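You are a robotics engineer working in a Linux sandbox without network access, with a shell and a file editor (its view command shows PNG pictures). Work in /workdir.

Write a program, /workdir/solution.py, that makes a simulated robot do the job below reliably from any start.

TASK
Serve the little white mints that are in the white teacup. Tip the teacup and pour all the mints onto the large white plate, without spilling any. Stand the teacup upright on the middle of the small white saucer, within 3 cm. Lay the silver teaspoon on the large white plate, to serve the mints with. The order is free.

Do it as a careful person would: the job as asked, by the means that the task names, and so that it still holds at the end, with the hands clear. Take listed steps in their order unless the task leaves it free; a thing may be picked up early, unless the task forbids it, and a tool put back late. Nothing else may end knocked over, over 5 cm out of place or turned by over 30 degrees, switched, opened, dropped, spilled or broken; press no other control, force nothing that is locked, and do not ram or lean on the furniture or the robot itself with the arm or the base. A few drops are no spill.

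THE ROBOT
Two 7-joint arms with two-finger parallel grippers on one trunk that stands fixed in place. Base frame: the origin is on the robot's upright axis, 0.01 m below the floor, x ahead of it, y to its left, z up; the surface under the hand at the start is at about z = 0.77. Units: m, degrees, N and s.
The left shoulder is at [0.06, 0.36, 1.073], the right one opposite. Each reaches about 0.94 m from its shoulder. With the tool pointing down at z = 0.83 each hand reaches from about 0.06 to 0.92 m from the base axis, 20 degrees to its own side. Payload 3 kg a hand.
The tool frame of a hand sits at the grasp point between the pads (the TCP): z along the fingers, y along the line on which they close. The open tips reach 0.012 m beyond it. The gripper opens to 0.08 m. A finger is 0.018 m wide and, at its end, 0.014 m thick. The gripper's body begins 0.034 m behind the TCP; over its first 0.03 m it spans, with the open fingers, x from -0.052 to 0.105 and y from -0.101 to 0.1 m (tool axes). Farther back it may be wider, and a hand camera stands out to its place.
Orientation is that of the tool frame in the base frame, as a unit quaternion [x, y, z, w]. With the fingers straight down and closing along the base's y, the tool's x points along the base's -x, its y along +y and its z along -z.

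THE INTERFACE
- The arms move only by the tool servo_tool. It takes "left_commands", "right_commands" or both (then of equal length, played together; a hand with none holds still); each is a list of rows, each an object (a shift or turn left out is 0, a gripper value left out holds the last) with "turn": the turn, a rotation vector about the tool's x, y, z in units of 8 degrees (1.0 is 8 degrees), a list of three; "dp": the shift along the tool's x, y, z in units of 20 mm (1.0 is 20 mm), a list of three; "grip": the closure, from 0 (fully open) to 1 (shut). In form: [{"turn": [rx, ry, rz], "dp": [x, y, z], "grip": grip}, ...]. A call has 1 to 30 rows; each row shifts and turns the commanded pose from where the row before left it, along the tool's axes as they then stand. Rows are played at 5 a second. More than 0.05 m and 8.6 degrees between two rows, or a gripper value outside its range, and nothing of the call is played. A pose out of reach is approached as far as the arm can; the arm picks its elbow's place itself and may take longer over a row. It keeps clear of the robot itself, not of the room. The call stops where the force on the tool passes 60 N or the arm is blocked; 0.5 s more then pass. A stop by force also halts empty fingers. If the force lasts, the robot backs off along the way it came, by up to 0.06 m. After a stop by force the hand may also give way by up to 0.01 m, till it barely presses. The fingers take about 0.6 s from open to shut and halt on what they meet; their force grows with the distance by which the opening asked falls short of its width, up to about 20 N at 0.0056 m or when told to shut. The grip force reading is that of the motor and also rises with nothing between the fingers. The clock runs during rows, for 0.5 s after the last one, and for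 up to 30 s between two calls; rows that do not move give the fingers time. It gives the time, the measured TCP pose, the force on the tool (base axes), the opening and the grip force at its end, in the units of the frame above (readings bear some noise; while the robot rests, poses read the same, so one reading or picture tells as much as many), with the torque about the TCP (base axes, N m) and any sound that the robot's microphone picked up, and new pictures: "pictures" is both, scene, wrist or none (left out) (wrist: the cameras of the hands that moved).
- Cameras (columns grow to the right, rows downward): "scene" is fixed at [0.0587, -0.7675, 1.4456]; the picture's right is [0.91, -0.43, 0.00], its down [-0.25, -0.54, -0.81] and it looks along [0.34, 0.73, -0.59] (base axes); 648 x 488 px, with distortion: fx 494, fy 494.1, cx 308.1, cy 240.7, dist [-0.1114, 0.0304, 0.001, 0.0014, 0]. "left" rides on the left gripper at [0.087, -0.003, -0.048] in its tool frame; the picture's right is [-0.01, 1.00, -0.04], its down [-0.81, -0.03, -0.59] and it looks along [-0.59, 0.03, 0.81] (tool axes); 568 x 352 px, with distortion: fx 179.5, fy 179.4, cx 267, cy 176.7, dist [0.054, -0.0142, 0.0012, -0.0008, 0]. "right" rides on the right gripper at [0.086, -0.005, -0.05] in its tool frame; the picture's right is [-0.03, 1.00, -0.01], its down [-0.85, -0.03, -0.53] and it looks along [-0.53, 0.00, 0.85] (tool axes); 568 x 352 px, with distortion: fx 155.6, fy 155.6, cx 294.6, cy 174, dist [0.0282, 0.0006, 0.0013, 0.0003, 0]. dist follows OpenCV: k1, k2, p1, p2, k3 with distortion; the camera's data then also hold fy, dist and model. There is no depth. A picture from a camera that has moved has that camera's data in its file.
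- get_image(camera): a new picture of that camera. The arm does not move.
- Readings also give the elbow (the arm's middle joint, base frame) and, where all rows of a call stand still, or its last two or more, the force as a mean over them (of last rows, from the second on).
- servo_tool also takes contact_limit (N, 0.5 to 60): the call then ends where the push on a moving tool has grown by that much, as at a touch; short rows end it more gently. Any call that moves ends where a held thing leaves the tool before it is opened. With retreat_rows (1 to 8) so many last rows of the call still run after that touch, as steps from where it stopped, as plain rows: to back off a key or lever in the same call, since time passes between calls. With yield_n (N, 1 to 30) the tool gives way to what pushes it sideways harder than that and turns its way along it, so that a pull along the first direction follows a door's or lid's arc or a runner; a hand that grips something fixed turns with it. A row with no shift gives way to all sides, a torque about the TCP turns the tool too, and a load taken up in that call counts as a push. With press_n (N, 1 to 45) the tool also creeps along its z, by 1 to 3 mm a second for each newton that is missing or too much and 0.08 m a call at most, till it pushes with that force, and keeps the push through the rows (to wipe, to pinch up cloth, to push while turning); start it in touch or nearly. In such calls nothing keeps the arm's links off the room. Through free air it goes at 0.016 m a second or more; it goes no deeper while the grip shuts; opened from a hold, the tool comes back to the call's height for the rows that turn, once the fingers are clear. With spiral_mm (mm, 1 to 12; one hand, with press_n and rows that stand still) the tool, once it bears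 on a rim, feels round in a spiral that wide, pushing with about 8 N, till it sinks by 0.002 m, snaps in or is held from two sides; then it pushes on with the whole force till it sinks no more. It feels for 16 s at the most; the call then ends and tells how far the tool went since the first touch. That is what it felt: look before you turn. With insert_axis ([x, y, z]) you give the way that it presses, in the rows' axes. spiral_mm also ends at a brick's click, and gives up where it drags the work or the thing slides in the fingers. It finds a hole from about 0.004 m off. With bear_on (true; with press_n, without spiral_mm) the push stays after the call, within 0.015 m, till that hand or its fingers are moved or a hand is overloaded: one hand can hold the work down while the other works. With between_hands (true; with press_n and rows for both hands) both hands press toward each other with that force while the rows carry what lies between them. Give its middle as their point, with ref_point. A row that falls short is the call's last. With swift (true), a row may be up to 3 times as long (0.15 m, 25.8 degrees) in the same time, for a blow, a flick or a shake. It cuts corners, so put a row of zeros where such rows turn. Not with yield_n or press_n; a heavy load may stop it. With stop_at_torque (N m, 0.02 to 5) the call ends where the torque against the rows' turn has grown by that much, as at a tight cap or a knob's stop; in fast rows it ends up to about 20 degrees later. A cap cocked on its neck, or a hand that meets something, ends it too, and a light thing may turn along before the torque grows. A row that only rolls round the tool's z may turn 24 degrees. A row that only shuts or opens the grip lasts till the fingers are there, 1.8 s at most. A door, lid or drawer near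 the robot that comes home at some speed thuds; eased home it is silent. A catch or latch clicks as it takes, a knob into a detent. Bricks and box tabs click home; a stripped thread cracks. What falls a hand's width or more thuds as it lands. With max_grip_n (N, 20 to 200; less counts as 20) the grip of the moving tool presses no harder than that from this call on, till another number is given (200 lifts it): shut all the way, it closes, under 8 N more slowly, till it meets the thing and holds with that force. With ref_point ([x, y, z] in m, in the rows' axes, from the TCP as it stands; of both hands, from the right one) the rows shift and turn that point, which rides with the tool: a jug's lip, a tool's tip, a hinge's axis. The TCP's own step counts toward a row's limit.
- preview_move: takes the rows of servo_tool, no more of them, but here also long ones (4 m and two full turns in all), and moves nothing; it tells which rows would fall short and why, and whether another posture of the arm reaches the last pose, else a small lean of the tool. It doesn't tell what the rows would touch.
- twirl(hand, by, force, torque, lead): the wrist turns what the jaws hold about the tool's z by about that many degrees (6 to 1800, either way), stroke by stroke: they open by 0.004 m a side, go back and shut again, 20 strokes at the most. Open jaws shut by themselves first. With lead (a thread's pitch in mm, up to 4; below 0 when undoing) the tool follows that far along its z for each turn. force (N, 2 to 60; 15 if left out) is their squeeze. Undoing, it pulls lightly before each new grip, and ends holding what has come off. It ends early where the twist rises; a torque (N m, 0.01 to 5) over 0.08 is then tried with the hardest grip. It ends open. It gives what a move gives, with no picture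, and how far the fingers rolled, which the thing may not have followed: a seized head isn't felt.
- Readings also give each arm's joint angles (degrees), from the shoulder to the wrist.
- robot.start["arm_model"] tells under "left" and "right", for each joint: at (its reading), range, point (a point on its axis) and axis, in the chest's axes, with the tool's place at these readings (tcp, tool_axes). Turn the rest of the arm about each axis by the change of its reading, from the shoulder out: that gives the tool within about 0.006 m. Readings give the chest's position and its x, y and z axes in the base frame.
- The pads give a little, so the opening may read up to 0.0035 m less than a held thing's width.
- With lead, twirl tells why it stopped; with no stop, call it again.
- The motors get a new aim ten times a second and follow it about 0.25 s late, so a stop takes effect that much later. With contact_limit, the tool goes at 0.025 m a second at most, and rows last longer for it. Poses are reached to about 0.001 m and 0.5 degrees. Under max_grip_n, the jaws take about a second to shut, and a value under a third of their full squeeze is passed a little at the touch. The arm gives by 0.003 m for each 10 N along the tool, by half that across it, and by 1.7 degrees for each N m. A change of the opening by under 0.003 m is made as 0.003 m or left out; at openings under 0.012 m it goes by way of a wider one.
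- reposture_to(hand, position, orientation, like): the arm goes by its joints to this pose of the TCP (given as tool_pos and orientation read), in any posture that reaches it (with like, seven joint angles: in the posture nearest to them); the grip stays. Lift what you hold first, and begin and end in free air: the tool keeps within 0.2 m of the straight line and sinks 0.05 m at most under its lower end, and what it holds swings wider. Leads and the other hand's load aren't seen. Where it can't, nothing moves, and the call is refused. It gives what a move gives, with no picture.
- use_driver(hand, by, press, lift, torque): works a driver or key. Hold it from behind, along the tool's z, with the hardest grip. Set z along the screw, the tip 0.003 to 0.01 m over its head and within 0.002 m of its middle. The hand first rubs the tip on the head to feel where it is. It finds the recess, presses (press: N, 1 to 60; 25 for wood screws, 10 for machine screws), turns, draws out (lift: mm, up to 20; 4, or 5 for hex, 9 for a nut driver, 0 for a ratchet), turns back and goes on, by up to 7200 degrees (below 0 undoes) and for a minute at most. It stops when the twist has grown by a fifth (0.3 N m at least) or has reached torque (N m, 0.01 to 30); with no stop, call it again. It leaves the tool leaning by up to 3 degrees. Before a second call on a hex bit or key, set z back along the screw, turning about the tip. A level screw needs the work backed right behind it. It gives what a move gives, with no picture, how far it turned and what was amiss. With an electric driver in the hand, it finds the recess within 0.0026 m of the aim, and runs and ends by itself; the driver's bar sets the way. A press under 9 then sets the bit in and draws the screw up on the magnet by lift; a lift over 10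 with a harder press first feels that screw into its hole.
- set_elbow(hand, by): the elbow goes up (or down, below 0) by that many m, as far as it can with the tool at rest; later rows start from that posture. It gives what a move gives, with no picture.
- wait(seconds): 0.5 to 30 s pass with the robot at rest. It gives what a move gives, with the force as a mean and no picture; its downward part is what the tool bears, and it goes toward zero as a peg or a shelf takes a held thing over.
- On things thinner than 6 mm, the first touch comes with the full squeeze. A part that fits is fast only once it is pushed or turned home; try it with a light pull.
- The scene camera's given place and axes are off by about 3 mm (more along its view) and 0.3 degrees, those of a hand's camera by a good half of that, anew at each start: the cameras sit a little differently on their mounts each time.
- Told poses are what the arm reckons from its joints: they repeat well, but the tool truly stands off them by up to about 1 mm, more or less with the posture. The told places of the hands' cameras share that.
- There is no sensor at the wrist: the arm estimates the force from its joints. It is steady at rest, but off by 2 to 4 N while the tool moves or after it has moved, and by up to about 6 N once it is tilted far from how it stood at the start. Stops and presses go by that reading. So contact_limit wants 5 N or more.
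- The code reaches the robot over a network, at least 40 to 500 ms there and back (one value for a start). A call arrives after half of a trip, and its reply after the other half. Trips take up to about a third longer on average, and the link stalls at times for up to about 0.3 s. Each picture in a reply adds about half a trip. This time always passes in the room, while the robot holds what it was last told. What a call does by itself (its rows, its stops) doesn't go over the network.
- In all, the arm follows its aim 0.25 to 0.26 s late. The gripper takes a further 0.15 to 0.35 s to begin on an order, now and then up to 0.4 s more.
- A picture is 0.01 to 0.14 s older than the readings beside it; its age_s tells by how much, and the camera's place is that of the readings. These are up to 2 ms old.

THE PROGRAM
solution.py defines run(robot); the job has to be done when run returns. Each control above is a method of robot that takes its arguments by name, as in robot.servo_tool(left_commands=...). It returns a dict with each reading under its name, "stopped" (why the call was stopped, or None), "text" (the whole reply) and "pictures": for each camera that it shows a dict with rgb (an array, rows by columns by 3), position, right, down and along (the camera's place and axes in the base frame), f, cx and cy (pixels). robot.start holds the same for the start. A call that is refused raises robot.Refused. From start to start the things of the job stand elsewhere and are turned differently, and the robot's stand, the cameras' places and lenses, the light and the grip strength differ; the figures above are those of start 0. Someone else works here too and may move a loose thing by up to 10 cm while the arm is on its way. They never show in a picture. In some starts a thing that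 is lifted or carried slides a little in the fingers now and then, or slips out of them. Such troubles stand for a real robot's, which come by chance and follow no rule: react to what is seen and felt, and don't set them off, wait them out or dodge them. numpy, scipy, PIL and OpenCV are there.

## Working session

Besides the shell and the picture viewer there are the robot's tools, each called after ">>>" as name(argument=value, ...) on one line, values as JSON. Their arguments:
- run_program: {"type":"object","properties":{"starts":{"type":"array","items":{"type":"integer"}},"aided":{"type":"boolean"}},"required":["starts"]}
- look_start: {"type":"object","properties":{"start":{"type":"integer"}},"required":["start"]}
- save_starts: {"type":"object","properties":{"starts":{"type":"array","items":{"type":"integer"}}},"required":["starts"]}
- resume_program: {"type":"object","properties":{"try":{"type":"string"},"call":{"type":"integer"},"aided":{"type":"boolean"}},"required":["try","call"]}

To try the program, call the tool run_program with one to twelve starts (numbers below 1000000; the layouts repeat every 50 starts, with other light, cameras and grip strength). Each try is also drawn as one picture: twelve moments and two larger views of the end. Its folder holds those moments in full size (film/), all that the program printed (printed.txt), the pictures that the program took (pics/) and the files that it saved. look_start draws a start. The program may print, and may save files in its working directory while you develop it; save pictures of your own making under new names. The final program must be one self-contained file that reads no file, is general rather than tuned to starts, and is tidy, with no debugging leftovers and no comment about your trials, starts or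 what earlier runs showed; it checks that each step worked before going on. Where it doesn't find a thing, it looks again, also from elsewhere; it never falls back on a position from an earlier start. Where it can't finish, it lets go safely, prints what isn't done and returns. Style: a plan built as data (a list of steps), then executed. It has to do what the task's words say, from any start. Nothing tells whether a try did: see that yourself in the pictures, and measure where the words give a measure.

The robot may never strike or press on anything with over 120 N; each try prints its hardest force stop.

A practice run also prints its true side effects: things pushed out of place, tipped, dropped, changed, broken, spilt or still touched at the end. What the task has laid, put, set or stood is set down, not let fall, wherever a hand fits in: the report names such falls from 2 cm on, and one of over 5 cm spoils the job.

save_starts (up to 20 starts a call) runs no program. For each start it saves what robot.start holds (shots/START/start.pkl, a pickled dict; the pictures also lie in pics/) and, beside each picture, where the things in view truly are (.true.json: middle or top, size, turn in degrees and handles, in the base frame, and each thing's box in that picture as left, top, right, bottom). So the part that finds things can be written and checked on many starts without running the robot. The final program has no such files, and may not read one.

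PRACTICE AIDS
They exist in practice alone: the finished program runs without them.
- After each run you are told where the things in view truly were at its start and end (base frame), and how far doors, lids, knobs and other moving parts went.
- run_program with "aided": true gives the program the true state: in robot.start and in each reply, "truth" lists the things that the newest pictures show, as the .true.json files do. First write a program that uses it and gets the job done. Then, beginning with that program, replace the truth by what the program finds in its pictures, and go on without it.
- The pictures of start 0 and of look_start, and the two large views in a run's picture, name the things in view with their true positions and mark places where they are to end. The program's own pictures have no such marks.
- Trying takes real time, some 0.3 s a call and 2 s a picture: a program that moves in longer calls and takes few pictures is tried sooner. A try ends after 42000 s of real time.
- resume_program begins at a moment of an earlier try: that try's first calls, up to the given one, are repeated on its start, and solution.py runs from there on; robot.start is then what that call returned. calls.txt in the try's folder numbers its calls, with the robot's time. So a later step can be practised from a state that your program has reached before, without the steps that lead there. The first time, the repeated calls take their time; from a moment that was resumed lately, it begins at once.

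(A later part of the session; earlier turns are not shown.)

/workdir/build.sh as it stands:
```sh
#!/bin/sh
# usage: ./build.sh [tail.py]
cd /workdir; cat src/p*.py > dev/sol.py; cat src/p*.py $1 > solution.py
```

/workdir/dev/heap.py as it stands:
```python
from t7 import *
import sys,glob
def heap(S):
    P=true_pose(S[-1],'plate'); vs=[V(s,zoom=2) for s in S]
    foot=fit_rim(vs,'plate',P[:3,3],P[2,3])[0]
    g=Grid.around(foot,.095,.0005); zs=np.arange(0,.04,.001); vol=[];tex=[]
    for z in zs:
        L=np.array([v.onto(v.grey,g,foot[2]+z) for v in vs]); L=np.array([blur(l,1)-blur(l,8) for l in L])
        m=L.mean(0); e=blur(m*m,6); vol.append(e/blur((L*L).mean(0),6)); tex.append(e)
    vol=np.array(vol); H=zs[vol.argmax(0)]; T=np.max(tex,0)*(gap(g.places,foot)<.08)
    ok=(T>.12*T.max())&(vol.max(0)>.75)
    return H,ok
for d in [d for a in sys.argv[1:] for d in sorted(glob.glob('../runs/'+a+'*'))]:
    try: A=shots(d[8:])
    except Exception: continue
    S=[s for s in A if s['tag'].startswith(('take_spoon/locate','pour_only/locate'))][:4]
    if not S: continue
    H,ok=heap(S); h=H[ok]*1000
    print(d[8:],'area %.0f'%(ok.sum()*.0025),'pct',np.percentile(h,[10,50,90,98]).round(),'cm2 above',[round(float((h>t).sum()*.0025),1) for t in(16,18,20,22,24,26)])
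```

```bash
cd /workdir && cat src/p7*.py
```

```text
# ---------------------------------------------------------------- ways to grip, pour and set down

# Each choice has a score that tells how good it is: from 0 down it can't be done.
# A grasp's `width` is the opening and its `seat` the thing's pose in the tool frame, once the fingers are shut.
Grasp = namedtuple("Grasp", "score hand kind pose opening width seat")
Setdown = namedtuple("Setdown", "score pose onto")
Pour = namedtuple("Pour", "score yaw outward lead")

HOVER, RELEASE = 0.055, 0.018
POURING_LEAN = 40
TILTS = np.r_[0:90:5, 90:130:0.4, [130] * 36]
SHAKES = np.r_[np.zeros(len(TILTS) - 32), np.minimum(np.arange(32) / 24, 1) * (-1) ** np.arange(32)]
PLATE_PROFILE = ([0.055, 0.092, 0.11, 0.14], [PLATE_FLOOR, DISH_RIM, DISH_RIM, 0])

# Where to pinch the spoon: places along it, skews and rolls of the hand, offsets to one side, and a cost.
# Close neighbours call for skew. The bowl stays askew in the fingers and the shoulder comes in line,
# but a stem that is taken far askew may roll on edge.
SPOON_PARTS = {
    "stem": ((0.01, 0.002, -0.004, -0.012, -0.024, -0.038), (0,), (-14, -7, 0, 7, 14), (0,), 0.0),
    "stem askew": ((0.01, 0.002, -0.004, -0.012, -0.024, -0.038), (-10, -5, 5, 10), (-14, -7, 0, 7, 14), (0,), 0.6),
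    "bowl": ((0.039, 0.046, 0.051), range(-60, 61, 6), (0,), (-0.014, -0.007, 0, 0.007, 0.014), 0.25),
    "shoulder": ((0.022,), range(-50, 51, 5), (-12, -6, 0, 6, 12), (0,), 0.8),
    "stem far askew": ((0.008, -0.004, -0.016, -0.03), range(-60, 61, 10), (0,), (-0.012, 0, 0.012), 1.5),
}


def best_of(choices):
    return max(choices, key=lambda choice: choice.score)


def rated(comfort, cost):
    """Ranks what is possible by comfort and cost, ahead of all that is not."""
    return np.where(comfort > 0, comfort * np.exp(-np.asarray(cost)), comfort)


def best_for(room, arms, grasps, uses):
    """The best grasp, scored together with what has to follow from it."""
    best = grasps[0]._replace(score=0)
    for grasp in sorted(grasps, key=lambda grasp: -grasp.score):
        for use in uses:
            if grasp.score > best.score:
                grasp = grasp._replace(score=grasp.score * use(room, arms[grasp.hand], grasp).score)
        best = best_of([best, grasp])
    return best


def load_of(grasp):
    return carried(grasp.seat, SHAPES[grasp.kind])


def cup_grasps(room, arm):
    """The best pinch of the cup's wall to either side of the lip, for each lean of the hand. To pour,
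    the hand leans far back, so that it is still above the plate when the cup is tipped past level."""
    cup, opening = room.places["cup"], 0.032
    for side, lean in itertools.product((1, -1), (POURING_LEAN, 20, 0)):
        pinch = (shift(-0.002, side * (CUP_RADIUS - 0.0022), CUP_HEIGHT - 0.009)
                 @ turn("x", -5 * side) @ turn("y", -lean) @ DOWN)
        lips = np.array([lip for lip in range(-180, 180, 5) if abs(wrap(lip + 90 * side)) >= 45])
        poses = np.array([cup @ turn("z", lip) @ pinch for lip in lips])
        comfort = room.comfort(arm, raised(poses, 0, HOVER, 2 * HOVER), opening, ignore=("cup",))
        scores = rated(comfort.min(1), np.interp(abs(lips), (20, 45, 65, 90), (1.2, 0.6, 0.1, 0)))
        pose = poses[scores.argmax()]
        yield Grasp(scores.max(), arm.name, "cup", pose, opening, 0.005, inv(pose) @ cup)


@functools.cache
def spoon_pinches(part, facing, lean):
    """The pinches of one part of a spoon at the origin, as {opening: [(cost, pose, width, seat)]}."""
    pinches = {}
    places, skews, rolls, asides, base_cost = SPOON_PARTS[part]
    for x, skew, roll, aside in itertools.product(places, skews, rolls, asides):
        attitude = turn("z", facing) @ turn("x", roll) @ turn("y", -lean) @ DOWN @ shift(z=-0.007)
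        centred = shift(x, 0, 0.008) @ turn("z", skew) @ attitude
        seen = carried(inv(centred @ shift(y=aside)), SPOON_OUTLINE[0])
        opening = round(2 * abs(seen[abs(seen[:, 0]) < 0.012, 1]).max() + 0.02, 2)
        tips_height = (opening / 2 + 0.014) * np.sin(np.radians(abs(roll)))
        if opening <= FULL_OPENING and tips_height < np.interp(x, *SPOON_STEM[:, ::2].T) - 0.0028:
            cost = base_cost + 10 * max(-x, 0) + (skew / 90)**2 + (roll / 22)**2 + (lean / 50)**2 + 15 * abs(aside)
            if part == "bowl":
                width, seat = np.ptp(seen[-SPOON_BOWL.shape[1]:, 1]), inv(centred)
            else:
                width, seat = 0.006, inv(shift(x, 0, 0.008) @ attitude)
            pinches.setdefault(opening, []).append((cost, centred @ shift(y=aside), width, seat))
    return pinches


def spoon_grasps(room, arm):
    """The best pinch of each part of the spoon, for each way that the hand faces and leans."""
    for way in itertools.product(SPOON_PARTS, (0, 180), range(-40, 21, 10)):
        grasps = []
        for opening, pinches in spoon_pinches(*way).items():
            costs, poses, widths, seats = zip(*pinches)
            poses = room.places["spoon"] @ poses
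            scores = rated(room.comfort(arm, raised(poses, 0, HOVER), opening, ignore=("spoon",)).min(1), costs)
            best = scores.argmax()
            grasps.append(Grasp(scores[best], arm.name, "spoon", poses[best], opening, widths[best], seats[best]))
        yield best_of(grasps)


def choose_setdown(room, arm, grasp, places, costs, onto=None):
    """The best of these poses for the held thing, as a pose of the tool."""
    poses = np.array(places) @ inv(grasp.seat)
    comfort = room.comfort(arm, raised(poses, 0, HOVER, 2 * HOVER), grasp.width + RELEASE, load_of(grasp),
                           (grasp.kind, onto))
    twist = abs(arm.posture(poses)[0] - arm.posture(grasp.pose)[0])[:, 6]
    scores = rated(comfort.min(1), costs + twist / 1500)
    return Setdown(scores.max(), poses[scores.argmax()], onto)


def choose_stand(room, arm, grasp):
    middle = room.places["saucer"] @ shift(z=PLATE_FLOOR)
    return choose_setdown(room, arm, grasp, [middle @ turn("z", yaw) for yaw in range(0, 360, 10)], 0, "saucer")


def choose_lay(room, arm, grasp):
    """The best place for the spoon on the plate, with the fingers and the spoon beside the mints."""
    middle = room.places["plate"] @ shift(z=PLATE_FLOOR + 0.002)
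    places = np.array([middle @ turn("z", around) @ shift(along, aside) for around in range(0, 360, 15)
                       for aside in (-0.044, -0.034, -0.024, -0.012, 0.012, 0.024, 0.034, 0.044)
                       for along in (-0.01, 0, 0.01)])
    reach = (grasp.width + RELEASE) / 2 + 0.012
    fingers = carried(places @ inv(grasp.seat), box((-0.009, 0.009), (-reach, reach), (0.01, 0.01), 0.01))
    spoon = carried(places, SHAPES["spoon"])
    costs = 0
    for points, weight, room_for_them in ((spoon, 1.5, 0.076), (fingers, 2.5, 0.07)):
        nearest = gap(points[:, :, None], room.mints["plate"]).min(2, initial=1)
        costs += weight * np.clip(1.2 - nearest / 0.012, 0, 1).mean(1)
        costs += 30 * np.maximum(gap(points, middle[:3, 3]).max(1) - room_for_them, 0)
    return choose_setdown(room, arm, grasp, places, costs, "plate")


def choose_aside(room, arm, grasp, near=None):
    """A free spot for the held thing between the things of the job, in reach of both hands."""
    corners = np.array([place[:3, 3] for place in room.places.values()])
    shares = np.array([s for s in itertools.product(range(9), repeat=len(corners)) if sum(s) == 8]) / 8
    spots = np.c_[shares @ corners[:, :2], np.full(len(shares), room.table)]
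    free = room.clearance(spots[:, None] + [0, 0, 0.01], (grasp.kind,))
    farthest = np.maximum(gap(spots, arm.shoulder), gap(spots, arm.other_shoulder))
    costs = 15 * np.maximum(0.15 - free, 0) + 8 * np.maximum(farthest - 0.65, 0)
    if near is not None:
        costs += 10 * gap(spots, near)
    options = [(shift(*spots[i]) @ turn("z", yaw), costs[i])
               for i in np.argsort(costs)[:50] for yaw in range(0, 360, 20)]
    return choose_setdown(room, arm, grasp, *zip(*options))


def tipping(arm, grasp, outward, lead, rows=slice(None)):
    """Tool poses for rows of TILTS that tip the cup toward +x with its lip close over a plate at the origin.
    The lip keeps to the near half, so that the mints have the whole plate to run out on and leave room for
    the spoon. It sweeps to and fro, so that they lie flat, and at the end it shakes out the last ones.
    The upright cup stands off by `lead` toward `outward`, and comes in before the mints slide."""
    cup = grasp.seat @ turn("z", bearing(-grasp.seat[0]))
    poses = []
    for row, tilt, shake in np.c_[np.arange(len(TILTS)), TILTS, SHAKES][rows]:
        sweep = np.interp(tilt, (90, 93), (0, 1)) - abs(shake) / 2
        ahead, aside = sweep * np.sin(np.radians([11 * row, 30 * row]))
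        stand_off = lead * heading(outward)
        y = stand_off[1] / 10 + (0.038 - abs(stand_off[1]) / 15) * aside
        lip = np.array([-0.042 + 8 * y**2 + 0.011 * (ahead + shake), y, 0])
        pose = (shift(*lip + stand_off * np.interp(tilt, (40, 80), (1, 0))) @ turn("y", tilt)
                @ shift(-CUP_RADIUS, 0, -CUP_HEIGHT) @ inv(cup))
        rises = []
        for points, margin in ((load_of(grasp), np.interp(tilt, (40, 80), (0.024, 0.014))), (arm.body, 0.008)):
            points = carried(pose, points)
            rises.append((np.interp(gap(points, (0, 0)), *PLATE_PROFILE) + margin - points[:, 2]).max())
        poses.append(shift(z=max(rises)) @ pose)
    return np.array(poses)


def choose_pour(room, arm, grasp):
    """The best way to tip the cup over the plate; none counts that would pour from high up."""
    choices, yaws = [Pour(-1, 0, 0, 0)], range(0, 360, 10)
    for lead, outward in [(0, 0), *itertools.product((0.04, 0.08, 0.12), range(0, 360, 45))]:
        poses = tipping(arm, grasp, outward, lead, np.r_[0:20:2, 27:len(TILTS):6])
        fall = carried(poses[10:] @ grasp.seat, CUP_BODY)[..., 2].min(1).mean() - PLATE_FLOOR
        if fall < 0.04:
            poses = np.array([room.places["plate"] @ turn("z", yaw) @ poses for yaw in yaws])
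            comfort = room.comfort(arm, poses, grasp.width, load_of(grasp), ("cup", "plate"))
            scores = rated(comfort.min(1), 2 * lead + 40 * max(fall - 0.024, 0) + 1 - comfort.mean(1))
            choices.append(Pour(scores.max(), yaws[scores.argmax()], outward, lead))
    return best_of(choices)
```

```bash
cd /workdir && cat src/p8*.py; cat dev/tail_e.py dev/rep.sh dev/t19.py
```

```text
# ---------------------------------------------------------------- the job

SURVEY = {
    "left": [(0.42, 0.36), (0.42, 0.18), (0.40, 0.0), (0.54, 0.05), (0.60, 0.18), (0.62, 0.36),
             (0.84, 0.32), (0.86, 0.17), (0.80, 0.02)],
    "right": [(0.42, -0.13), (0.40, -0.31), (0.38, -0.49), (0.58, -0.47), (0.62, -0.30), (0.58, -0.13),
              (0.82, -0.12), (0.84, -0.28), (0.80, -0.44)],
}
SURVEY_HEIGHTS = (1.12, 1.09, 1.16)
PARKED = {"left": shift(0.36, 0.62, 1.12) @ turn("z", 40) @ DOWN,
          "right": shift(0.36, -0.62, 1.12) @ turn("z", -40) @ DOWN}
GRASPS = {"cup": cup_grasps, "spoon": spoon_grasps}
FLOOR_RADII = {"cup": 0.026, "plate": 0.082}
CLOSE_UP = 0.75            # the zoom for things that are very near the camera
MOST_SLIP = (12, 0.011)    # a cup that has swung or slid further in the fingers is taken anew


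class Job:
    """The actions and checks of the plan, and what the robot knows between them."""

    def __init__(self, robot):
        self.rig = Rig(robot)
        self.arms = self.rig.arms
        self.survey_heights = itertools.cycle(SURVEY_HEIGHTS)
        self.room = None
        self.held = None
        self.poured = False

    # -------- moving about

    def go(self, hand, goal):
        """Takes a hand to a pose on a clear way, after the other one has made room."""
        for other in set(HANDS) - {hand}:
            self.park(other)
        self.travel(hand, goal)

    def travel(self, hand, goal):
        holding = self.held and self.held.hand == hand
        carrying = (load_of(self.held), (self.held.kind,)) if holding else ()
        way = self.room.path(self.arms[hand], self.rig.pose(hand), goal, self.rig.opening(hand), *carrying)
        for part in in_parts(way, 20):
            if holding:
                self.held.carry(part)
            else:
                self.rig.follow(hand, part)
            self.rig.raise_elbow(hand)

    def park(self, hand):
        if not self.rig.is_at(hand, PARKED[hand]):
            self.travel(hand, PARKED[hand])
            self.rig.untwist(hand)

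    def clear_hands(self):
        for hand in sorted(HANDS, key=lambda hand: -self.rig.pose(hand)[2, 3]):
            self.park(hand)

    # -------- looking

    def survey(self):
        """Looks over the whole table with both hands' cameras, each time from another height."""
        views, height = [], next(self.survey_heights)
        self.rig.play({hand: [{"grip": 0}] for hand in HANDS})
        for eyes in zip(*SURVEY.values()):
            aims = {hand: self.arms[hand].looking_from((*eye, height)) for hand, eye in zip(SURVEY, eyes)}
            reason = self.rig.play({hand: self.rig.rows(hand, self.arms[hand].route([self.rig.pose(hand), aim, aim]))
                                    for hand, aim in aims.items()})
            if reason:
                raise Trouble(reason)
            views += map(self.rig.view, HANDS)
        table = self.room.table if self.room else table_height(views)
        scans = [Scan(views, TABLE, table + level) for level in (LEVELS if self.room else LEVELS[:1])]
        places = dict(self.room.places) if self.room else {}
        for kind in BULK:
            pose = find(kind, scans)
            if pose is not None:
                places[kind] = pose
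            elif kind not in places:
                raise Trouble(f"the {kind} is not to be seen")
        if not self.room:
            table = np.median([places[kind][2, 3] for kind in (*DISHES, "cup")])
        self.room = Room(table, places, obstacle_heights(scans[0], scans[0].round_things(), places))
        for hand in HANDS:
            self.rig.untwist(hand)

    def locate(self, *kinds):
        """Looks closely at where the first of these things was, and finds them all there."""
        place = self.room.places[kinds[0]][:3, 3]
        arm = min(self.arms.values(), key=lambda arm: gap(place, arm.shoulder))
        views = []
        for around in (135, -135, -45, 45):
            eye = place + [0, 0, 0.25] + 0.065 * heading(arm.bearing_to(place) + around)
            self.go(arm.name, arm.looking_from(eye))
            self.rig.grip(arm.name, FULL_OPENING)
            views.append(self.rig.view(arm.name))
        scans = [Scan(views, Grid.around(place, 0.2), self.room.table + level, doubt=0.5) for level in LEVELS]
        for kind in kinds:
            pose = find(kind, scans)
            if pose is None:
                raise Trouble(f"the {kind} is not where it was")
            self.room.put(kind, pose)
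            if kind in FLOOR_RADII:
                self.room.mints[kind] = find_mints(views, pose[:3, 3] + [0, 0, 0.013], FLOOR_RADII[kind])

    def still_there(self, kind, hand, leeway=LEEWAY):
        """Whether a thing that the hand has come close to is where it was; if not, notes where it is."""
        view = self.rig.view(hand, load_of(self.held) if self.held else None, zoom=CLOSE_UP)
        offset = offset_seen(view, kind, self.room.places[kind])
        if offset is None:
            raise Trouble(f"the {kind} is not where it was")
        if gap(offset, (0, 0)) <= leeway:
            return True
        self.room.put(kind, shift(*offset) @ self.room.places[kind])
        return False

    def confirm(self, kind, hand, leeway=LEEWAY):
        if not self.still_there(kind, hand, leeway):
            raise Trouble(f"the {kind} has moved")

    # -------- taking and setting down

    def take_for(self, kind, *uses):
        """Takes a thing in a way that suits what follows. Where no way does, it first moves it to a free spot."""
        for may_move in (True, False):
            self.locate(kind)
            grasps = [grasp for arm in self.arms.values() for grasp in GRASPS[kind](self.room, arm)]
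            fitting = best_for(self.room, self.arms, grasps, uses)
            if not may_move or fitting.score > 0.15 * best_of(grasps).score:
                break
            self.take(best_of(grasps))
            self.set_down(choose_aside)
        self.take(fitting)

    def take(self, grasp):
        if grasp.score <= 0:
            raise Trouble(f"no hand can get at the {grasp.kind}")
        hand = grasp.hand
        self.rig.grip(hand, grasp.opening)
        self.go(hand, shift(z=HOVER) @ grasp.pose)
        self.confirm(grasp.kind, hand)
        if grasp.kind == "spoon":
            self.rig.touch_down(hand, grasp.pose, 0.011)
        else:
            self.rig.move(hand, grasp.pose, step=0.005, contact_limit=8)
        self.confirm(grasp.kind, hand, 1.5 * LEEWAY)
        self.rig.grip(hand, 0)
        self.held = Hold(self.rig, grasp)
        self.rig.lift(hand, CARRY_HEIGHT)
        self.held.check(look=True)
        if not 0.4 < self.held.width / grasp.width < 2:
            raise Trouble(f"the {grasp.kind} lies awry in the fingers")

    def choose(self, how, *more):
        choice = how(self.room, self.arms[self.held.hand], self.held, *more)
        if choice.score <= 0:
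            raise Trouble(f"there is no room to handle the {self.held.kind}")
        return choice

    def set_down(self, how, *more):
        hand = self.held.hand
        for _ in range(3):
            choice = self.choose(how, *more)
            self.go(hand, shift(z=0.035) @ choice.pose)
            if not choice.onto or self.still_there(choice.onto, hand):
                break
        else:
            raise Trouble(f"the {choice.onto} is not where it was")
        self.held.check(look=True)
        self.rig.touch_down(hand, choice.pose, 0.016)
        self.release()

    def release(self):
        hand, kind = self.held.hand, self.held.kind
        self.room.put(kind, self.rig.pose(hand) @ self.held.seat)
        self.rig.grip(hand, max(self.rig.opening(hand), self.held.width) + RELEASE)
        self.held = None
        self.rig.lift(hand, HOVER)

    def let_go(self):
        """Frees the hand: what it still holds is set down on the nearest free spot or, failing that, where it is."""
        hold = self.held
        if hold and not hold.is_lost():
            hold.tries_to_let_go += 1
            tool = self.rig.pose(hold.hand)
            if hold.tries_to_let_go <= 3:
                self.set_down(choose_aside, (tool @ hold.seat)[:3, 3])
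            else:
                self.rig.feel_down(hold.hand, at_height(tool, self.room.table))
        if self.held:
            self.release()

    def start_afresh(self):
        if self.room:
            self.let_go()
            self.clear_hands()
            self.survey()

    # -------- actions

    def take_cup_to_pour(self):
        self.take_for("cup", choose_stand, choose_pour)

    def take_cup_to_stand(self):
        self.take_for("cup", choose_stand)

    def take_spoon(self):
        self.locate("plate")
        self.take_for("spoon", choose_lay)

    def pour(self):
        """Tips the cup over the plate and, whatever happens, brings it upright again there."""
        hold, way = self.held, self.choose(choose_pour)
        frame = self.room.places["plate"] @ turn("z", way.yaw)

        def poses(rows):
            return frame @ tipping(self.arms[hold.hand], hold, way.outward, way.lead, rows)

        self.go(hold.hand, *poses([0]))
        try:
            for stage in (TILTS <= 40, (TILTS > 40) & (TILTS <= 70)):
                hold.carry(poses(stage))
                self.confirm("plate", hold.hand)
            for stage in in_parts(np.nonzero(TILTS > 70)[0], 14):
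                self.rig.raise_elbow(hold.hand)
                hold.check(look=True)
                self.rig.move(hold.hand, *poses(stage))
                self.poured = True
        finally:
            if not hold.is_lost():
                tilt = np.degrees(np.arccos(np.clip((self.rig.pose(hold.hand) @ hold.seat)[2, 2], -1, 1)))
                back = [self.rig.pose(hold.hand), *poses(TILTS <= min(tilt, 90))[::-1]]
                self.rig.move(hold.hand, *shift(z=0.012) @ back, step=0.01, swing=5)

    def stand_cup(self):
        self.set_down(choose_stand)

    def lay_spoon(self):
        self.set_down(choose_lay)

    # -------- checks

    def knows_the_table(self):
        return self.room is not None

    def cup_is_empty(self):
        if self.poured:
            self.locate("cup")
        return self.poured and not len(self.room.mints["cup"])

    def rests_on(self, kind, dish, within):
        def is_near():
            return gap(self.room.places[kind][:3, 3], self.room.places[dish][:3, 3]) < within

        if is_near():
            self.locate(dish, kind)
        return is_near()

    def cup_is_on_saucer(self):
        return self.rests_on("cup", "saucer", 0.015)

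    def spoon_is_on_plate(self):
        return self.rests_on("spoon", "plate", 0.062)

    def hands_are_clear(self):
        return not self.held and all(self.rig.is_at(hand, PARKED[hand]) for hand in HANDS)


class Hold:
    """A grasp once the fingers are shut: keeps track of how the thing sits in them."""

    def __init__(self, rig, grasp):
        self.rig, self.grasp = rig, grasp
        self.hand, self.kind, self.pose, self.seat = grasp.hand, grasp.kind, grasp.pose, grasp.seat
        self.width = rig.opening(self.hand)
        self.slip = np.zeros(2)
        self.tries_to_let_go = 0
        if self.kind == "cup":
            self.camera_error, _ = fit_cup(rig.view(self.hand, zoom=CLOSE_UP), self.cup_seen(), [(-0.007, 0.007)] * 3)

    def slipped(self, swing, slide):
        """The seat of a cup that has swung about the pads and slid along its own axis."""
        return turn("y", swing) @ self.grasp.seat @ shift(z=-slide)

    def cup_seen(self):
        """How the cup's pose in the camera's view depends on the camera's error and on a new slip."""
        tool = self.rig.pose(self.hand)
        return lambda x, y, z, *slip: tool @ shift(x, y, z) @ (self.slipped(*slip) if slip else self.seat)

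    def look_for_slip(self):
        view = self.rig.view(self.hand, zoom=CLOSE_UP)
        play = [(error - 0.002, error + 0.002) for error in self.camera_error]
        _, unchanged = fit_cup(view, self.cup_seen(), play)
        values, changed = fit_cup(view, self.cup_seen(), play + [(-40, 2), (-0.002, 0.03)])
        if changed > max(1.25 * unchanged, 0.33):
            self.slip, self.seat = values[3:], self.slipped(*values[3:])

    def is_lost(self):
        return self.rig.opening(self.hand) < 0.0007

    def check(self, look=False):
        """Feels that the thing is still held; looks at the cup if asked or if the fingers have moved."""
        if self.is_lost():
            raise Trouble(f"the {self.kind} is not in the hand")
        if self.kind == "cup" and (look or abs(self.rig.opening(self.hand) - self.width) > 0.00025):
            self.width = self.rig.opening(self.hand)
            self.look_for_slip()
            if any(abs(self.slip) > MOST_SLIP) and not self.tries_to_let_go:
                raise Trouble("the cup has slipped in the fingers")

    def carry(self, poses):
        for part in in_parts(poses, 4):
            self.rig.follow(self.hand, part)
            self.check()


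# ---------------------------------------------------------------- the plan

Step = namedtuple("Step", "goal actions is_done")

PLAN = [
    Step("find the things on the table", [Job.survey], Job.knows_the_table),
    Step("pour all the mints onto the plate", [Job.take_cup_to_pour, Job.pour, Job.stand_cup], Job.cup_is_empty),
    Step("stand the cup on the middle of the saucer", [Job.take_cup_to_stand, Job.stand_cup], Job.cup_is_on_saucer),
    Step("lay the spoon on the plate", [Job.take_spoon, Job.lay_spoon], Job.spoon_is_on_plate),
    Step("clear the hands", [Job.let_go, Job.clear_hands], Job.hands_are_clear),
]
ATTEMPTS = 6


def carry_out(step, job, failures):
    """Does a step until its check holds; after a failure it puts down what it holds and looks anew."""
    failed = False
    for attempt in range(ATTEMPTS + 1):
        try:
            if failed or job.held:
                job.start_afresh()
            failed = False
            if step.is_done(job):
                return True
            for action in step.actions if attempt < ATTEMPTS else ():
                action(job)
        except failures as failure:
            print(f"Trying to {step.goal}: {failure}")
            failed = True
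    return False


def run(robot):
    job = Job(robot)
    for step in PLAN:
        possible = step is PLAN[0] or job.knows_the_table()
        done = possible and carry_out(step, job, (Trouble, robot.Refused))
        print(f"{'Done' if done else 'NOT done'}: {step.goal}.")


import pickle, time, traceback, builtins, inspect
np.set_printoptions(suppress=True,linewidth=200,precision=3,legacy='1.25')
LOG=open('log.txt','w'); SHOTS=open('shots.pkl','wb')
def log(*a): builtins.print(*a,file=LOG,flush=True)
def print(*a): log('!!',*a)
class Spy:
    def __init__(s,robot):
        s.r=robot; s.start=robot.start; s.Refused=robot.Refused; s.T={}; s.shots=[]; s.last=robot.start; s.job=None; s.off=None; s.mint=None; s.note(robot.start)
    def note(s,rep):
        for t in rep.get('truth') or []:
            n=t['name']
            if 'mint' in n and t!=s.mint: s.mint=t; log('   mint',t)
            if 'centre' in t and 'foot_top_z' in t:
                o=s.T.get(n); H=s.job and s.job.held; held=H and H.kind in n
                if held:
                    P=s.job.rig.pose(H.hand)@H.seat; off=((inv(P)@[*t['centre'],1])[:3]*1000-([13,0,31] if 'cup' in n else [0,0,7])).round()
                    if s.off is None or norm(off-s.off)>2.5: s.off=off; log('   HELD',rep['clock'],n,off,'tilt',t.get('tilt'),'planned',round(np.degrees(np.arccos(min(1,P[2,2])))),'op',s.job.rig.opening(H.hand))
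                    s.T[n]=t
                elif not o: s.T[n]=t
                elif n not in('mug','lid') and (gap(o['centre'],t['centre'])>.004 or abs(o.get('tilt',0)-t.get('tilt',0))>20 or abs(wrap(o['yaw']-t['yaw']))>5):
                    log('   MOVED',rep['clock'],n,o['centre'],o['yaw'],'->',t['centre'],t['yaw'],t.get('tilt')); s.T[n]=t
        if not (s.job and s.job.held): s.off=None
    def servo_tool(s,**k):
        r=s.last=s.r.servo_tool(**k); hs=[h for h in HANDS if h+'_commands' in k]
        if len(hs)==1:
            h=hs[0]; log(' %6.1f'%r['clock'],h[0],len(k[h+'_commands']),np.array(r[h+'_tool_pos']),'F',r[h+'_wrist_force'],'op',r[h+'_opening'],'q',np.round(r[h+'_joint angles']).astype(int),('stop '+r['stopped'][:110]) if r['stopped'] else '',r.get('sound') or '')
        s.job.rig.readings=r; s.note(r)
        return r
    def set_elbow(s,hand,by):
        z=s.last[hand+'_elbow'][2]
        try: r=s.last=s.r.set_elbow(hand=hand,by=by)
        except Exception as e: log('   ELBOW refused',by,e); raise
        log('   elbow',r['clock'],round(by,3),round(r[hand+'_elbow'][2]-z,3),np.array(r[hand+'_tool_pos']),np.round(r[hand+'_joint angles']).astype(int),r['stopped'] or ''); return r
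    def reposture_to(s,**k):
        h=k['hand']; q=np.round(s.last[h+'_joint angles']).astype(int); t=s.last['clock']
        try: r=s.last=s.r.reposture_to(**k)
        except Exception as e: log('   REPOSTURE refused',q,e); raise
        log('   reposture',t,r['clock'],h,q,np.round(r[h+'_joint angles']).astype(int),np.round(k['like']).astype(int),np.array(r[h+'_tool_pos']),r['stopped'] or ''); return r
    def get_image(s,camera):
        r=s.r.get_image(camera=camera); p=dict(r['pictures'][camera]); j=s.job
        tag='/'.join(f.function for f in inspect.stack(0)[2:9][::-1] if f.function[0] not in '<_' and f.function not in('run','carry_out','logged'))
        p.update(hand=camera,clock=s.last['clock'],tool=j.rig.pose(camera),opening=j.rig.opening(camera),truth=dict(s.T),tag=tag,held=j.held and (j.held.kind,j.held.seat),places=j.room and dict(j.room.places),table=j.room and j.room.table); pickle.dump(p,SHOTS); SHOTS.flush()
        return r
    def __getattr__(s,n): return getattr(s.r,n)
def _watch(owner,name,show):
    f=owner[name] if isinstance(owner,dict) else getattr(owner,name)
    def logged(*a,**k):
        if not show: log('==',name,*[getattr(x,'__name__',x) for x in a[1:] if isinstance(x,str) or callable(x)])
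        r=f(*a,**k)
        if show: log('   #',name,show(r,*a))
        return r
    owner.__setitem__(name,logged) if isinstance(owner,dict) else setattr(owner,name,logged)
G=globals()
for n in('locate','take_for','set_down','start_afresh'): _watch(Job,n,None)
_watch(G,'find',lambda r,k,s:(k,None if r is None else (r[:3,3],round(bearing(r[:3,0])))))
_watch(Scan,'spoon',lambda r,s:round(float(r[1]),2))
_watch(G,'offset_seen',lambda r,v,k,p:(k,r if r is None else (r*1000).round()))
_watch(G,'fit_cup',lambda r,*a:((r[0]*[1000,1000,1000,1,1000][:len(r[0])]).round(),round(r[1],2)))
_watch(G,'find_mints',lambda r,*a:len(r))
_watch(G,'best_for',lambda g,r,a,gs,u:(g.hand,g.kind,round(float(g.score),2),round(float(best_of(gs).score),2),'w',round(g.width,3),'o',g.opening,'x',round(inv(g.seat)[0,3],3),'ypr',Rotation.from_matrix((inv(r.places[g.kind])@g.pose@DOWN)[:3,:3]).as_euler('ZXY',True).round()))
_watch(Job,'choose',lambda c,j,how,*a:(how.__name__,round(float(c.score),2),c[1:] if how is choose_pour else ''))
_run,_init=run,Job.__init__
def __init__(self,robot): robot.job=self; self.held=None; _init(self,robot)
Job.__init__=__init__
def run(robot):
    spy=Spy(robot)
    try: _run(spy)
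    except Exception: log(traceback.format_exc()); builtins.print(traceback.format_exc()[-200:])
    import resource; log('mem',resource.getrusage(0).ru_maxrss//1000)
#!/bin/sh
for r in /workdir/runs/$1*; do echo "${r##*/} elbow:$(grep -c 'elbow ' $r/log.txt)"; grep -E '!! [TN]|MOVED|HELD|best_for|ELBOW|REPOST|Error' $r/log.txt | grep -v -E 'HELD.*teacup.*tilt [0-5] planned [01] op 0.00' | sed -E 's/Trying to [^:]*://; s/ +/ /g; s/array//; s/[(),\x27]//g' | cut -c1-140; done
from t5 import *
for n in ([int(a) for a in sys.argv[1:]] or range(20)):
    rig,room=setup(n); t0=time.time(); A=rig.arms; out=[n,room.places['plate'][:2,3]]
    G=[g for a in A.values() for g in cup_grasps(room,a)]; g=best_for(room,A,G,(choose_stand,choose_pour)); arm=A[g.hand]; out+=[g.hand[0],'%.2f'%g.score]
    if g.score>0:
        p=choose_pour(room,arm,g); P=room.places['plate']@turn('z',p.yaw)@tipping(arm,g,p.outward,p.lead)
        f=(carried(P@g.seat,CUP_BODY)[...,2].min(1)-room.table-.007)*1000
        out+=[p[1:],'fall',[round(f[abs(TILTS-t)<2.4].mean()) for t in(100,110,120,130)],'ease',round(arm.ease(P).min())]
    print(*out,round(time.time()-t0),flush=True)
```

```bash
cd /workdir && ./build.sh dev/tail_e.py && nproc && cd dev && (python t19.py 0 1 2 3 4 5 6 7 8 9 > ../tmp/t19a.txt 2>&1 & python t19.py 10 11 12 13 14 15 16 17 18 19 > ../tmp/t19b.txt 2>&1; wait); cat ../tmp/t19a.txt ../tmp/t19b.txt
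```

```text
2
0 [ 0.35 -0.34] r 0.31 (70, 270, 0.12) fall [14, 15, 21, 36] ease 5 5
1 [ 0.35 -0.34] r 0.36 (70, 270, 0.12) fall [14, 15, 22, 36] ease 6 5
2 [ 0.37 -0.45] r 0.30 (70, 225, 0.08) fall [14, 15, 21, 35] ease 8 5
3 [ 0.4  -0.38] r 0.84 (60, 270, 0.08) fall [14, 15, 21, 35] ease 13 3
4 [ 0.38 -0.26] r 0.83 (90, 270, 0.08) fall [14, 15, 21, 35] ease 12 6
5 [ 0.46 -0.21] r 0.49 (100, 315, 0.12) fall [14, 14, 18, 33] ease 8 7
6 [ 0.49 -0.18] l 0.10 (190, 315, 0.08) fall [38, 35, 34, 35] ease 11 4
7 [ 0.45 -0.26] r 1.00 (90, 0, 0) fall [14, 15, 20, 34] ease 13 6
8 [ 0.4  -0.36] r 0.28 (70, 270, 0.08) fall [27, 24, 26, 35] ease 12 5
9 [ 0.38 -0.45] r 0.57 (70, 270, 0.04) fall [14, 15, 21, 35] ease 9 5
10 [ 0.32 -0.43] r 0.18 (50, 270, 0.12) fall [14, 15, 22, 36] ease 3 4
11 [ 0.46 -0.52] r 0.67 (120, 315, 0.08) fall [14, 15, 21, 35] ease 10 5
12 [ 0.38 -0.33] r 0.69 (70, 315, 0.12) fall [14, 15, 21, 35] ease 11 5
13 [ 0.43 -0.34] r 0.65 (100, 0, 0) fall [14, 15, 20, 34] ease 12 6
14 [ 0.47 -0.41] r 0.43 (110, 0, 0) fall [27, 24, 23, 34] ease 13 6
15 [ 0.4  -0.41] r 0.24 (80, 270, 0.04) fall [14, 15, 21, 35] ease 11 5
16 [ 0.32 -0.26] l 0.19 (160, 0, 0.04) fall [14, 15, 20, 34] ease 5 5
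17 [ 0.4  -0.42] r 0.73 (80, 270, 0.08) fall [14, 15, 21, 35] ease 11 5
18 [ 0.41 -0.23] r 0.95 (120, 0, 0) fall [14, 15, 20, 34] ease 11 5
19 [ 0.41 -0.08] r 0.97 (140, 0, 0) fall [14, 15, 20, 34] ease 23 6
```

>>> run_program(starts=[162,166,160,156,151,165], aided=true)

```text
start 162: the program ran to its end; ended at 484 s after 201 calls; force stops 0; side effects: none; picture: runs/029_start162/film.png
truly, at the start (base frame, m): teacup middle [0.619, -0.096, 0.792], turned 22.0 degrees; side plate middle [0.376, -0.326, 0.771], turned -177.0 degrees; saucer top [0.351, 0.02, 0.767], turned -135.0 degrees; teaspoon middle [0.796, 0.266, 0.768], turned -92.0 degrees; tumbler middle [0.623, 0.269, 0.807], turned 111.0 degrees; tea timer middle [0.73, 0.033, 0.82], turned 80.0 degrees; mug middle [0.696, 0.362, 0.809], turned 168.0 degrees; sugar bowl lid middle [0.886, 0.197, 0.837], turned 54.0 degrees; poetry book middle [0.603, -0.446, 0.793], turned 69.0 degrees; sugar bowl middle [0.886, 0.197, 0.794], turned 54.0 degrees; travel book middle [0.603, -0.446, 0.773], turned 82.0 degrees; lid middle [0.987, 0.137, 0.868], turned 59.0 degrees; mug middle [0.655, 0.499, 0.809], turned 99.0 degrees; teapot lid middle [0.931, 0.402, 0.89], turned 154.0 degrees; tea tin middle [0.987, 0.137, 0.818], turned 59.0 degrees; milk jug middle [0.769, 0.523, 0.811], turned 145.0 degrees
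truly, at the end (base frame, m): teacup middle [0.356, 0.029, 0.798], turned 56.0 degrees; side plate middle [0.376, -0.326, 0.771], turned -177.0 degrees; teaspoon middle [0.362, -0.305, 0.776], turned 18.0 degrees; napkin middle [0.598, -0.697, 0.763], its own corners [[0.7, -0.798, 0.762], [0.7, -0.791, 0.763], [0.693, -0.793, 0.764], [0.689, -0.796, 0.765]], 26% lying open; poetry book middle [0.603, -0.446, 0.793], turned 69.0 degrees
truly, parts that move: kettle lid turns from 0 (shut) to 82 (open) degrees: -0 at the start, -0 to -0 on the way, -0 at the end

start 166: the program ran to its end; ended at 411 s after 197 calls; force stops 0; side effects: none; picture: runs/029_start166/film.png
truly, at the start (base frame, m): teacup middle [0.386, 0.025, 0.793], turned 129.0 degrees; side plate middle [0.315, -0.259, 0.772], turned 100.0 degrees; saucer top [0.36, 0.24, 0.768], turned 161.0 degrees; teaspoon middle [0.784, 0.366, 0.769], turned 76.0 degrees; poetry book middle [0.652, -0.298, 0.794], turned 28.0 degrees; travel book middle [0.652, -0.298, 0.774], turned 41.0 degrees; tumbler middle [0.58, 0.312, 0.808], turned 139.0 degrees; tea timer middle [0.76, 0.202, 0.824], turned 40.0 degrees; saucer middle [0.36, 0.24, 0.772], turned 161.0 degrees; wooden tray middle [0.91, -0.071, 0.791], turned 84.0 degrees; mug middle [0.672, 0.471, 0.81], turned 159.0 degrees; sugar bowl lid middle [0.863, 0.267, 0.838], turned 54.0 degrees; lid middle [0.911, -0.467, 0.85], turned 54.0 degrees
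truly, at the end (base frame, m): side plate middle [0.316, -0.259, 0.772], turned 100.0 degrees; teaspoon middle [0.292, -0.252, 0.777], turned 64.0 degrees; napkin middle [0.58, -0.601, 0.764], its own corners [[0.678, -0.705, 0.763], [0.679, -0.699, 0.764], [0.671, -0.701, 0.765], [0.668, -0.703, 0.766]], 26% lying open
truly, parts that move: spray bottle trigger turns from 0 (shut) to 20 (open) degrees: -0 at the start, -0 to -0 on the way, -0 at the end

start 160: the program ran to its end; ended at 862 s after 346 calls; force stops 0; side effects: none; picture: runs/029_start160/film.png
truly, at the start (base frame, m): teacup middle [0.354, -0.172, 0.789], turned -152.0 degrees; side plate middle [0.323, -0.426, 0.768], turned -75.0 degrees; saucer top [0.402, 0.17, 0.764], turned -28.0 degrees; teaspoon middle [0.76, 0.159, 0.765], turned 77.0 degrees; tumbler middle [0.625, 0.118, 0.804], turned 81.0 degrees; tea timer middle [0.717, 0.032, 0.816], turned 111.0 degrees; saucer middle [0.402, 0.17, 0.768], turned -28.0 degrees; mug middle [0.656, 0.265, 0.805], turned -142.0 degrees
truly, at the end (base frame, m): teacup middle [0.406, 0.162, 0.795], turned -101.0 degrees; side plate middle [0.315, -0.426, 0.768], turned -75.0 degrees; teaspoon middle [0.297, -0.412, 0.771], turned 58.0 degrees; water jug middle [0.63, 0.635, 0.863], turned 143.0 degrees; poetry book middle [0.637, -0.526, 0.79], turned 91.0 degrees
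truly, parts that move: kettle lid turns from 0 (shut) to 82 (open) degrees: -0 at the start, -0 to -0 on the way, -0 at the end

start 156: the program ran to its end; ended at 576 s after 228 calls; force stops 0; side effects: none; picture: runs/029_start156/film.png
truly, at the start (base frame, m): teacup middle [0.593, -0.034, 0.794], turned -99.0 degrees; side plate middle [0.488, -0.18, 0.773], turned 159.0 degrees; saucer top [0.397, 0.107, 0.769], turned 100.0 degrees; teaspoon middle [0.629, 0.08, 0.77], turned 166.0 degrees; tumbler middle [0.62, 0.183, 0.809], turned 76.0 degrees; mug middle [0.66, 0.312, 0.81], turned 176.0 degrees; tea timer middle [0.695, -0.02, 0.82], turned 87.0 degrees; sugar bowl lid middle [0.84, 0.126, 0.839], turned 29.0 degrees; poetry book middle [0.6, -0.43, 0.795], turned 35.0 degrees; saucer middle [0.397, 0.107, 0.773], turned 100.0 degrees; travel book middle [0.6, -0.43, 0.774], turned 48.0 degrees; sugar bowl middle [0.84, 0.126, 0.795], turned 29.0 degrees; mug middle [0.641, 0.434, 0.81], turned 180.0 degrees; milk jug middle [0.779, 0.386, 0.813], turned -151.0 degrees; teapot lid middle [0.966, 0.247, 0.892], turned 134.0 degrees
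truly, at the end (base frame, m): teacup middle [0.387, 0.099, 0.8], turned -128.0 degrees; side plate middle [0.488, -0.18, 0.773], turned 159.0 degrees; teaspoon middle [0.484, -0.169, 0.777], turned 52.0 degrees; water jug middle [0.644, 0.689, 0.868], turned 112.0 degrees; napkin middle [0.582, -0.755, 0.764], its own corners [[0.682, -0.859, 0.763], [0.682, -0.852, 0.764], [0.674, -0.854, 0.765], [0.671, -0.857, 0.767]], 26% lying open; poetry book middle [0.6, -0.43, 0.795], turned 35.0 degrees
truly, parts that move: kettle lid turns from 0 (shut) to 82 (open) degrees: -0 at the start, -0 to -0 on the way, -0 at the end

start 151: the program ran to its end; ended at 505 s after 203 calls; force stops 0; side effects: none; picture: runs/029_start151/film.png
truly, at the start (base frame, m): teacup middle [0.611, 0.007, 0.787], turned -100.0 degrees; side plate middle [0.348, -0.337, 0.766], turned -80.0 degrees; saucer top [0.394, 0.302, 0.763], turned 159.0 degrees; teaspoon middle [0.753, 0.254, 0.763], turned 95.0 degrees; tumbler middle [0.596, 0.21, 0.802], turned 40.0 degrees; mug middle [0.641, 0.327, 0.804], turned -105.0 degrees; poetry book middle [0.628, -0.365, 0.789], turned 137.0 degrees; saucer middle [0.394, 0.302, 0.766], turned 159.0 degrees; travel book middle [0.628, -0.365, 0.768], turned 150.0 degrees; tea timer middle [0.769, 0.12, 0.814], turned 86.0 degrees; mug middle [0.628, 0.535, 0.804], turned 125.0 degrees
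truly, at the end (base frame, m): teacup middle [0.404, 0.294, 0.794], turned -48.0 degrees; side plate middle [0.348, -0.337, 0.766], turned -80.0 degrees; saucer top [0.394, 0.302, 0.763], turned 159.0 degrees; teaspoon middle [0.338, -0.313, 0.771], turned 14.0 degrees; mug middle [0.628, 0.535, 0.804], turned 125.0 degrees
truly, parts that move: kettle lid turns from 0 (shut) to 82 (open) degrees: -0 at the start, -0 to -0 on the way, -0 at the end

start 165: the program ran to its end; ended at 1175 s after 456 calls; force stops 0; side effects: none; picture: runs/029_start165/film.png
truly, at the start (base frame, m): teacup middle [0.626, -0.097, 0.789], turned -80.0 degrees; side plate middle [0.403, -0.41, 0.768], turned 101.0 degrees; saucer top [0.458, 0.242, 0.764], turned 33.0 degrees; teaspoon middle [0.742, 0.32, 0.765], turned 92.0 degrees; poetry book middle [0.708, -0.398, 0.79], turned 81.0 degrees; tumbler middle [0.609, 0.236, 0.804], turned 140.0 degrees; tea timer middle [0.721, 0.106, 0.817], turned 52.0 degrees; travel book middle [0.708, -0.398, 0.769], turned 94.0 degrees; saucer middle [0.458, 0.242, 0.768], turned 33.0 degrees
truly, at the end (base frame, m): teacup middle [0.468, 0.239, 0.795], turned -49.0 degrees; side plate middle [0.404, -0.409, 0.768], turned 101.0 degrees; saucer top [0.458, 0.242, 0.764], turned 33.0 degrees; teaspoon middle [0.402, -0.387, 0.771], turned 179.0 degrees; water jug middle [0.568, 0.804, 0.863], turned 105.0 degrees; mug middle [0.565, 0.57, 0.805], turned 168.0 degrees
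truly, parts that move: spray bottle trigger turns from 0 (shut) to 20 (open) degrees: -0 at the start, -0 to -0 on the way, -0 at the end; kettle lid turns from 0 (shut) to 82 (open) degrees: -0 at the start, -0 to -0 on the way, -0 at the end
```

```bash
cd /workdir && dev/rep.sh 029 && cd dev && python heap.py 029
```

```text
029_start151 elbow:2
 # best_for right cup 0.24 1.0 w 0.005 o 0.032 x 0.002 ypr [180. 5. -40.]
 HELD 250.3 teacup [-1. 5. 3.] tilt 0 planned 0 op 0.0227
 # best_for left spoon 0.77 0.85 w 0.006 o 0.03 x -0.004 ypr [180. -7. -0.]
 HELD 408.4 teaspoon [-0. -1. -1.] tilt 1 planned 0 op 0.0054
029_start156 elbow:5
 # best_for left cup 0.06 1.0 w 0.005 o 0.032 x 0.015 ypr [ 25. 5. -40.]
 MOVED 143.4 teacup [0.593 -0.034 0.794] -99.0 -> [0.59 -0.031 0.794] -102.0 3
 # best_for right cup 0.77 1.0 w 0.005 o 0.032 x -0.04 ypr [-75. 5. -40.]
 # best_for left spoon 0.41 0.56 w 0.038 o 0.08 x 0.04 ypr [-138. 0. -10.]
 MOVED 488.2 teaspoon [0.629 0.08 0.77] 166.0 -> [0.627 0.09 0.771] -169.0 16
 HELD 489.4 teaspoon [ 7. -13. 2.] tilt 16 planned 0 op 0.0264
 HELD 513.9 teaspoon [ 3. -11. 1.] tilt 13 planned 0 op 0.0442
029_start160 elbow:5
 # best_for right cup 0.18 1.0 w 0.005 o 0.032 x -0.041 ypr [-85. 5. -40.]
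 HELD 136.6 teacup [-3. 1. 4.] tilt 96 planned 94 op 0.0048
 # best_for left spoon 0.53 0.73 w 0.034 o 0.08 x 0.04 ypr [-150. 0. -10.]
 MOVED 363.8 teaspoon [0.76 0.159 0.765] 77.0 -> [0.796 0.095 0.765] 78.0 18
!! the spoon is not where it was
 # best_for left spoon 0.06 0.12 w 0.006 o 0.03 x -0.023 ypr [175. 7. -10.]
 MOVED 544.9 teaspoon [0.796 0.095 0.765] 78.0 -> [0.795 0.096 0.768] 82.0 84
 HELD 546.3 teaspoon [ 0. 2. -1.] tilt 85 planned 0 op 0.0016
!! the spoon lies awry in the fingers
 HELD 570.4 teaspoon [-1. 6. -5.] tilt 13 planned 0 op 0.0195
 # best_for left spoon 0.75 1.0 w 0.006 o 0.03 x 0.012 ypr [180. 0. -20.]
 HELD 779.0 teaspoon [-1. -0. -0.] tilt 13 planned 0 op 0.0045
 MOVED 798.0 side plate [0.323 -0.426 0.768] -75.0 -> [0.315 -0.426 0.768] -75.0 0
 HELD 799.7 teaspoon [-2. -4. 0.] tilt 18 planned 0 op 0.0224
029_start162 elbow:1
 # best_for right cup 0.61 1.0 w 0.005 o 0.032 x -0.012 ypr [-160. 5. -40.]
 HELD 164.4 teacup [-3. 1. 3.] tilt 115 planned 116 op 0.0043
 HELD 226.0 teacup [-3. 3. 0.] tilt 0 planned 0 op 0.0223
 # best_for left spoon 0.5 0.59 w 0.006 o 0.03 x -0.012 ypr [ 0. 0. -0.]
 HELD 389.0 teaspoon [-2. -0. 3.] tilt 4 planned 0 op 0.0058
 HELD 411.6 teaspoon [-6. 0. 2.] tilt 4 planned 0 op 0.0054
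029_start165 elbow:3
 # best_for right cup 0.14 1.0 w 0.005 o 0.032 x 0.002 ypr [180. 5. -40.]
 HELD 173.1 teacup [ 1. -2. -2.] tilt 0 planned 0 op 0.0229
 # best_for right cup 0.14 1.0 w 0.005 o 0.032 x 0.002 ypr [180. 5. -40.]
 HELD 369.9 teacup [-5. 5. 4.] tilt 0 planned 0 op 0.022
 # best_for left spoon 0.44 1.0 w 0.006 o 0.03 x 0.004 ypr [-0. 0. 20.]
 MOVED 534.1 teaspoon [0.742 0.32 0.765] 92.0 -> [0.67 0.326 0.765] 92.0 13
!! the spoon is not where it was
 # best_for left spoon 0.47 0.74 w 0.006 o 0.03 x 0.002 ypr [ 0. 14. -0.]
 HELD 733.8 teaspoon [ -7. -13. -29.] tilt 1 planned 0 op 0.0
!! stopped in row 3 left hand: the held thing left the tool; the commanded pose is now the measured one
 # best_for left spoon 0.35 0.77 w 0.006 o 0.03 x 0.01 ypr [ 0. 14. -0.]
 HELD 926.1 teaspoon [ 1. 1. -4.] tilt 4 planned 0 op 0.0037
 HELD 950.1 teaspoon [-29. 16. -24.] tilt 4 planned 1 op 0.0
!! stopped in row 4 left hand: the held thing left the tool; the commanded pose is now the measured one
 # best_for right spoon 0.59 1.0 w 0.006 o 0.03 x 0.007 ypr [180. 0. 30.]
 HELD 1126.9 teaspoon [-1. 1. -1.] tilt 4 planned 0 op 0.0044
 HELD 1145.8 teaspoon [-2. 8. -3.] tilt 13 planned 0 op 0.0224
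029_start166 elbow:3
 # best_for left cup 0.16 1.0 w 0.005 o 0.032 x 0.025 ypr [145. 5. -40.]
 HELD 144.7 teacup [ 2. -1. -6.] tilt 126 planned 122 op 0.0047
 HELD 191.4 teacup [ 2. 0. -9.] tilt 0 planned 3 op 0.0226
 # best_for left spoon 0.58 0.67 w 0.034 o 0.06 x 0.038 ypr [-150. 0. 10.]
 HELD 317.0 teaspoon [-4. -3. 1.] tilt 11 planned 0 op 0.0296
029_start151 area 30 pct [ 9. 12. 15. 17.] cm2 above [1.3, 0.4, 0.0, 0.0, 0.0, 0.0]
029_start156 area 26 pct [ 9. 11. 15. 18.] cm2 above [1.3, 0.7, 0.0, 0.0, 0.0, 0.0]
029_start160 area 21 pct [11. 15. 18. 29.] cm2 above [7.1, 4.7, 0.4, 0.4, 0.4, 0.4]
029_start162 area 18 pct [ 9. 13. 17. 19.] cm2 above [1.8, 0.7, 0.1, 0.0, 0.0, 0.0]
029_start165 area 19 pct [ 9. 12. 16. 19.] cm2 above [1.2, 0.8, 0.0, 0.0, 0.0, 0.0]
029_start166 area 25 pct [ 9. 12. 16. 17.] cm2 above [1.5, 0.4, 0.2, 0.2, 0.2, 0.2]
```

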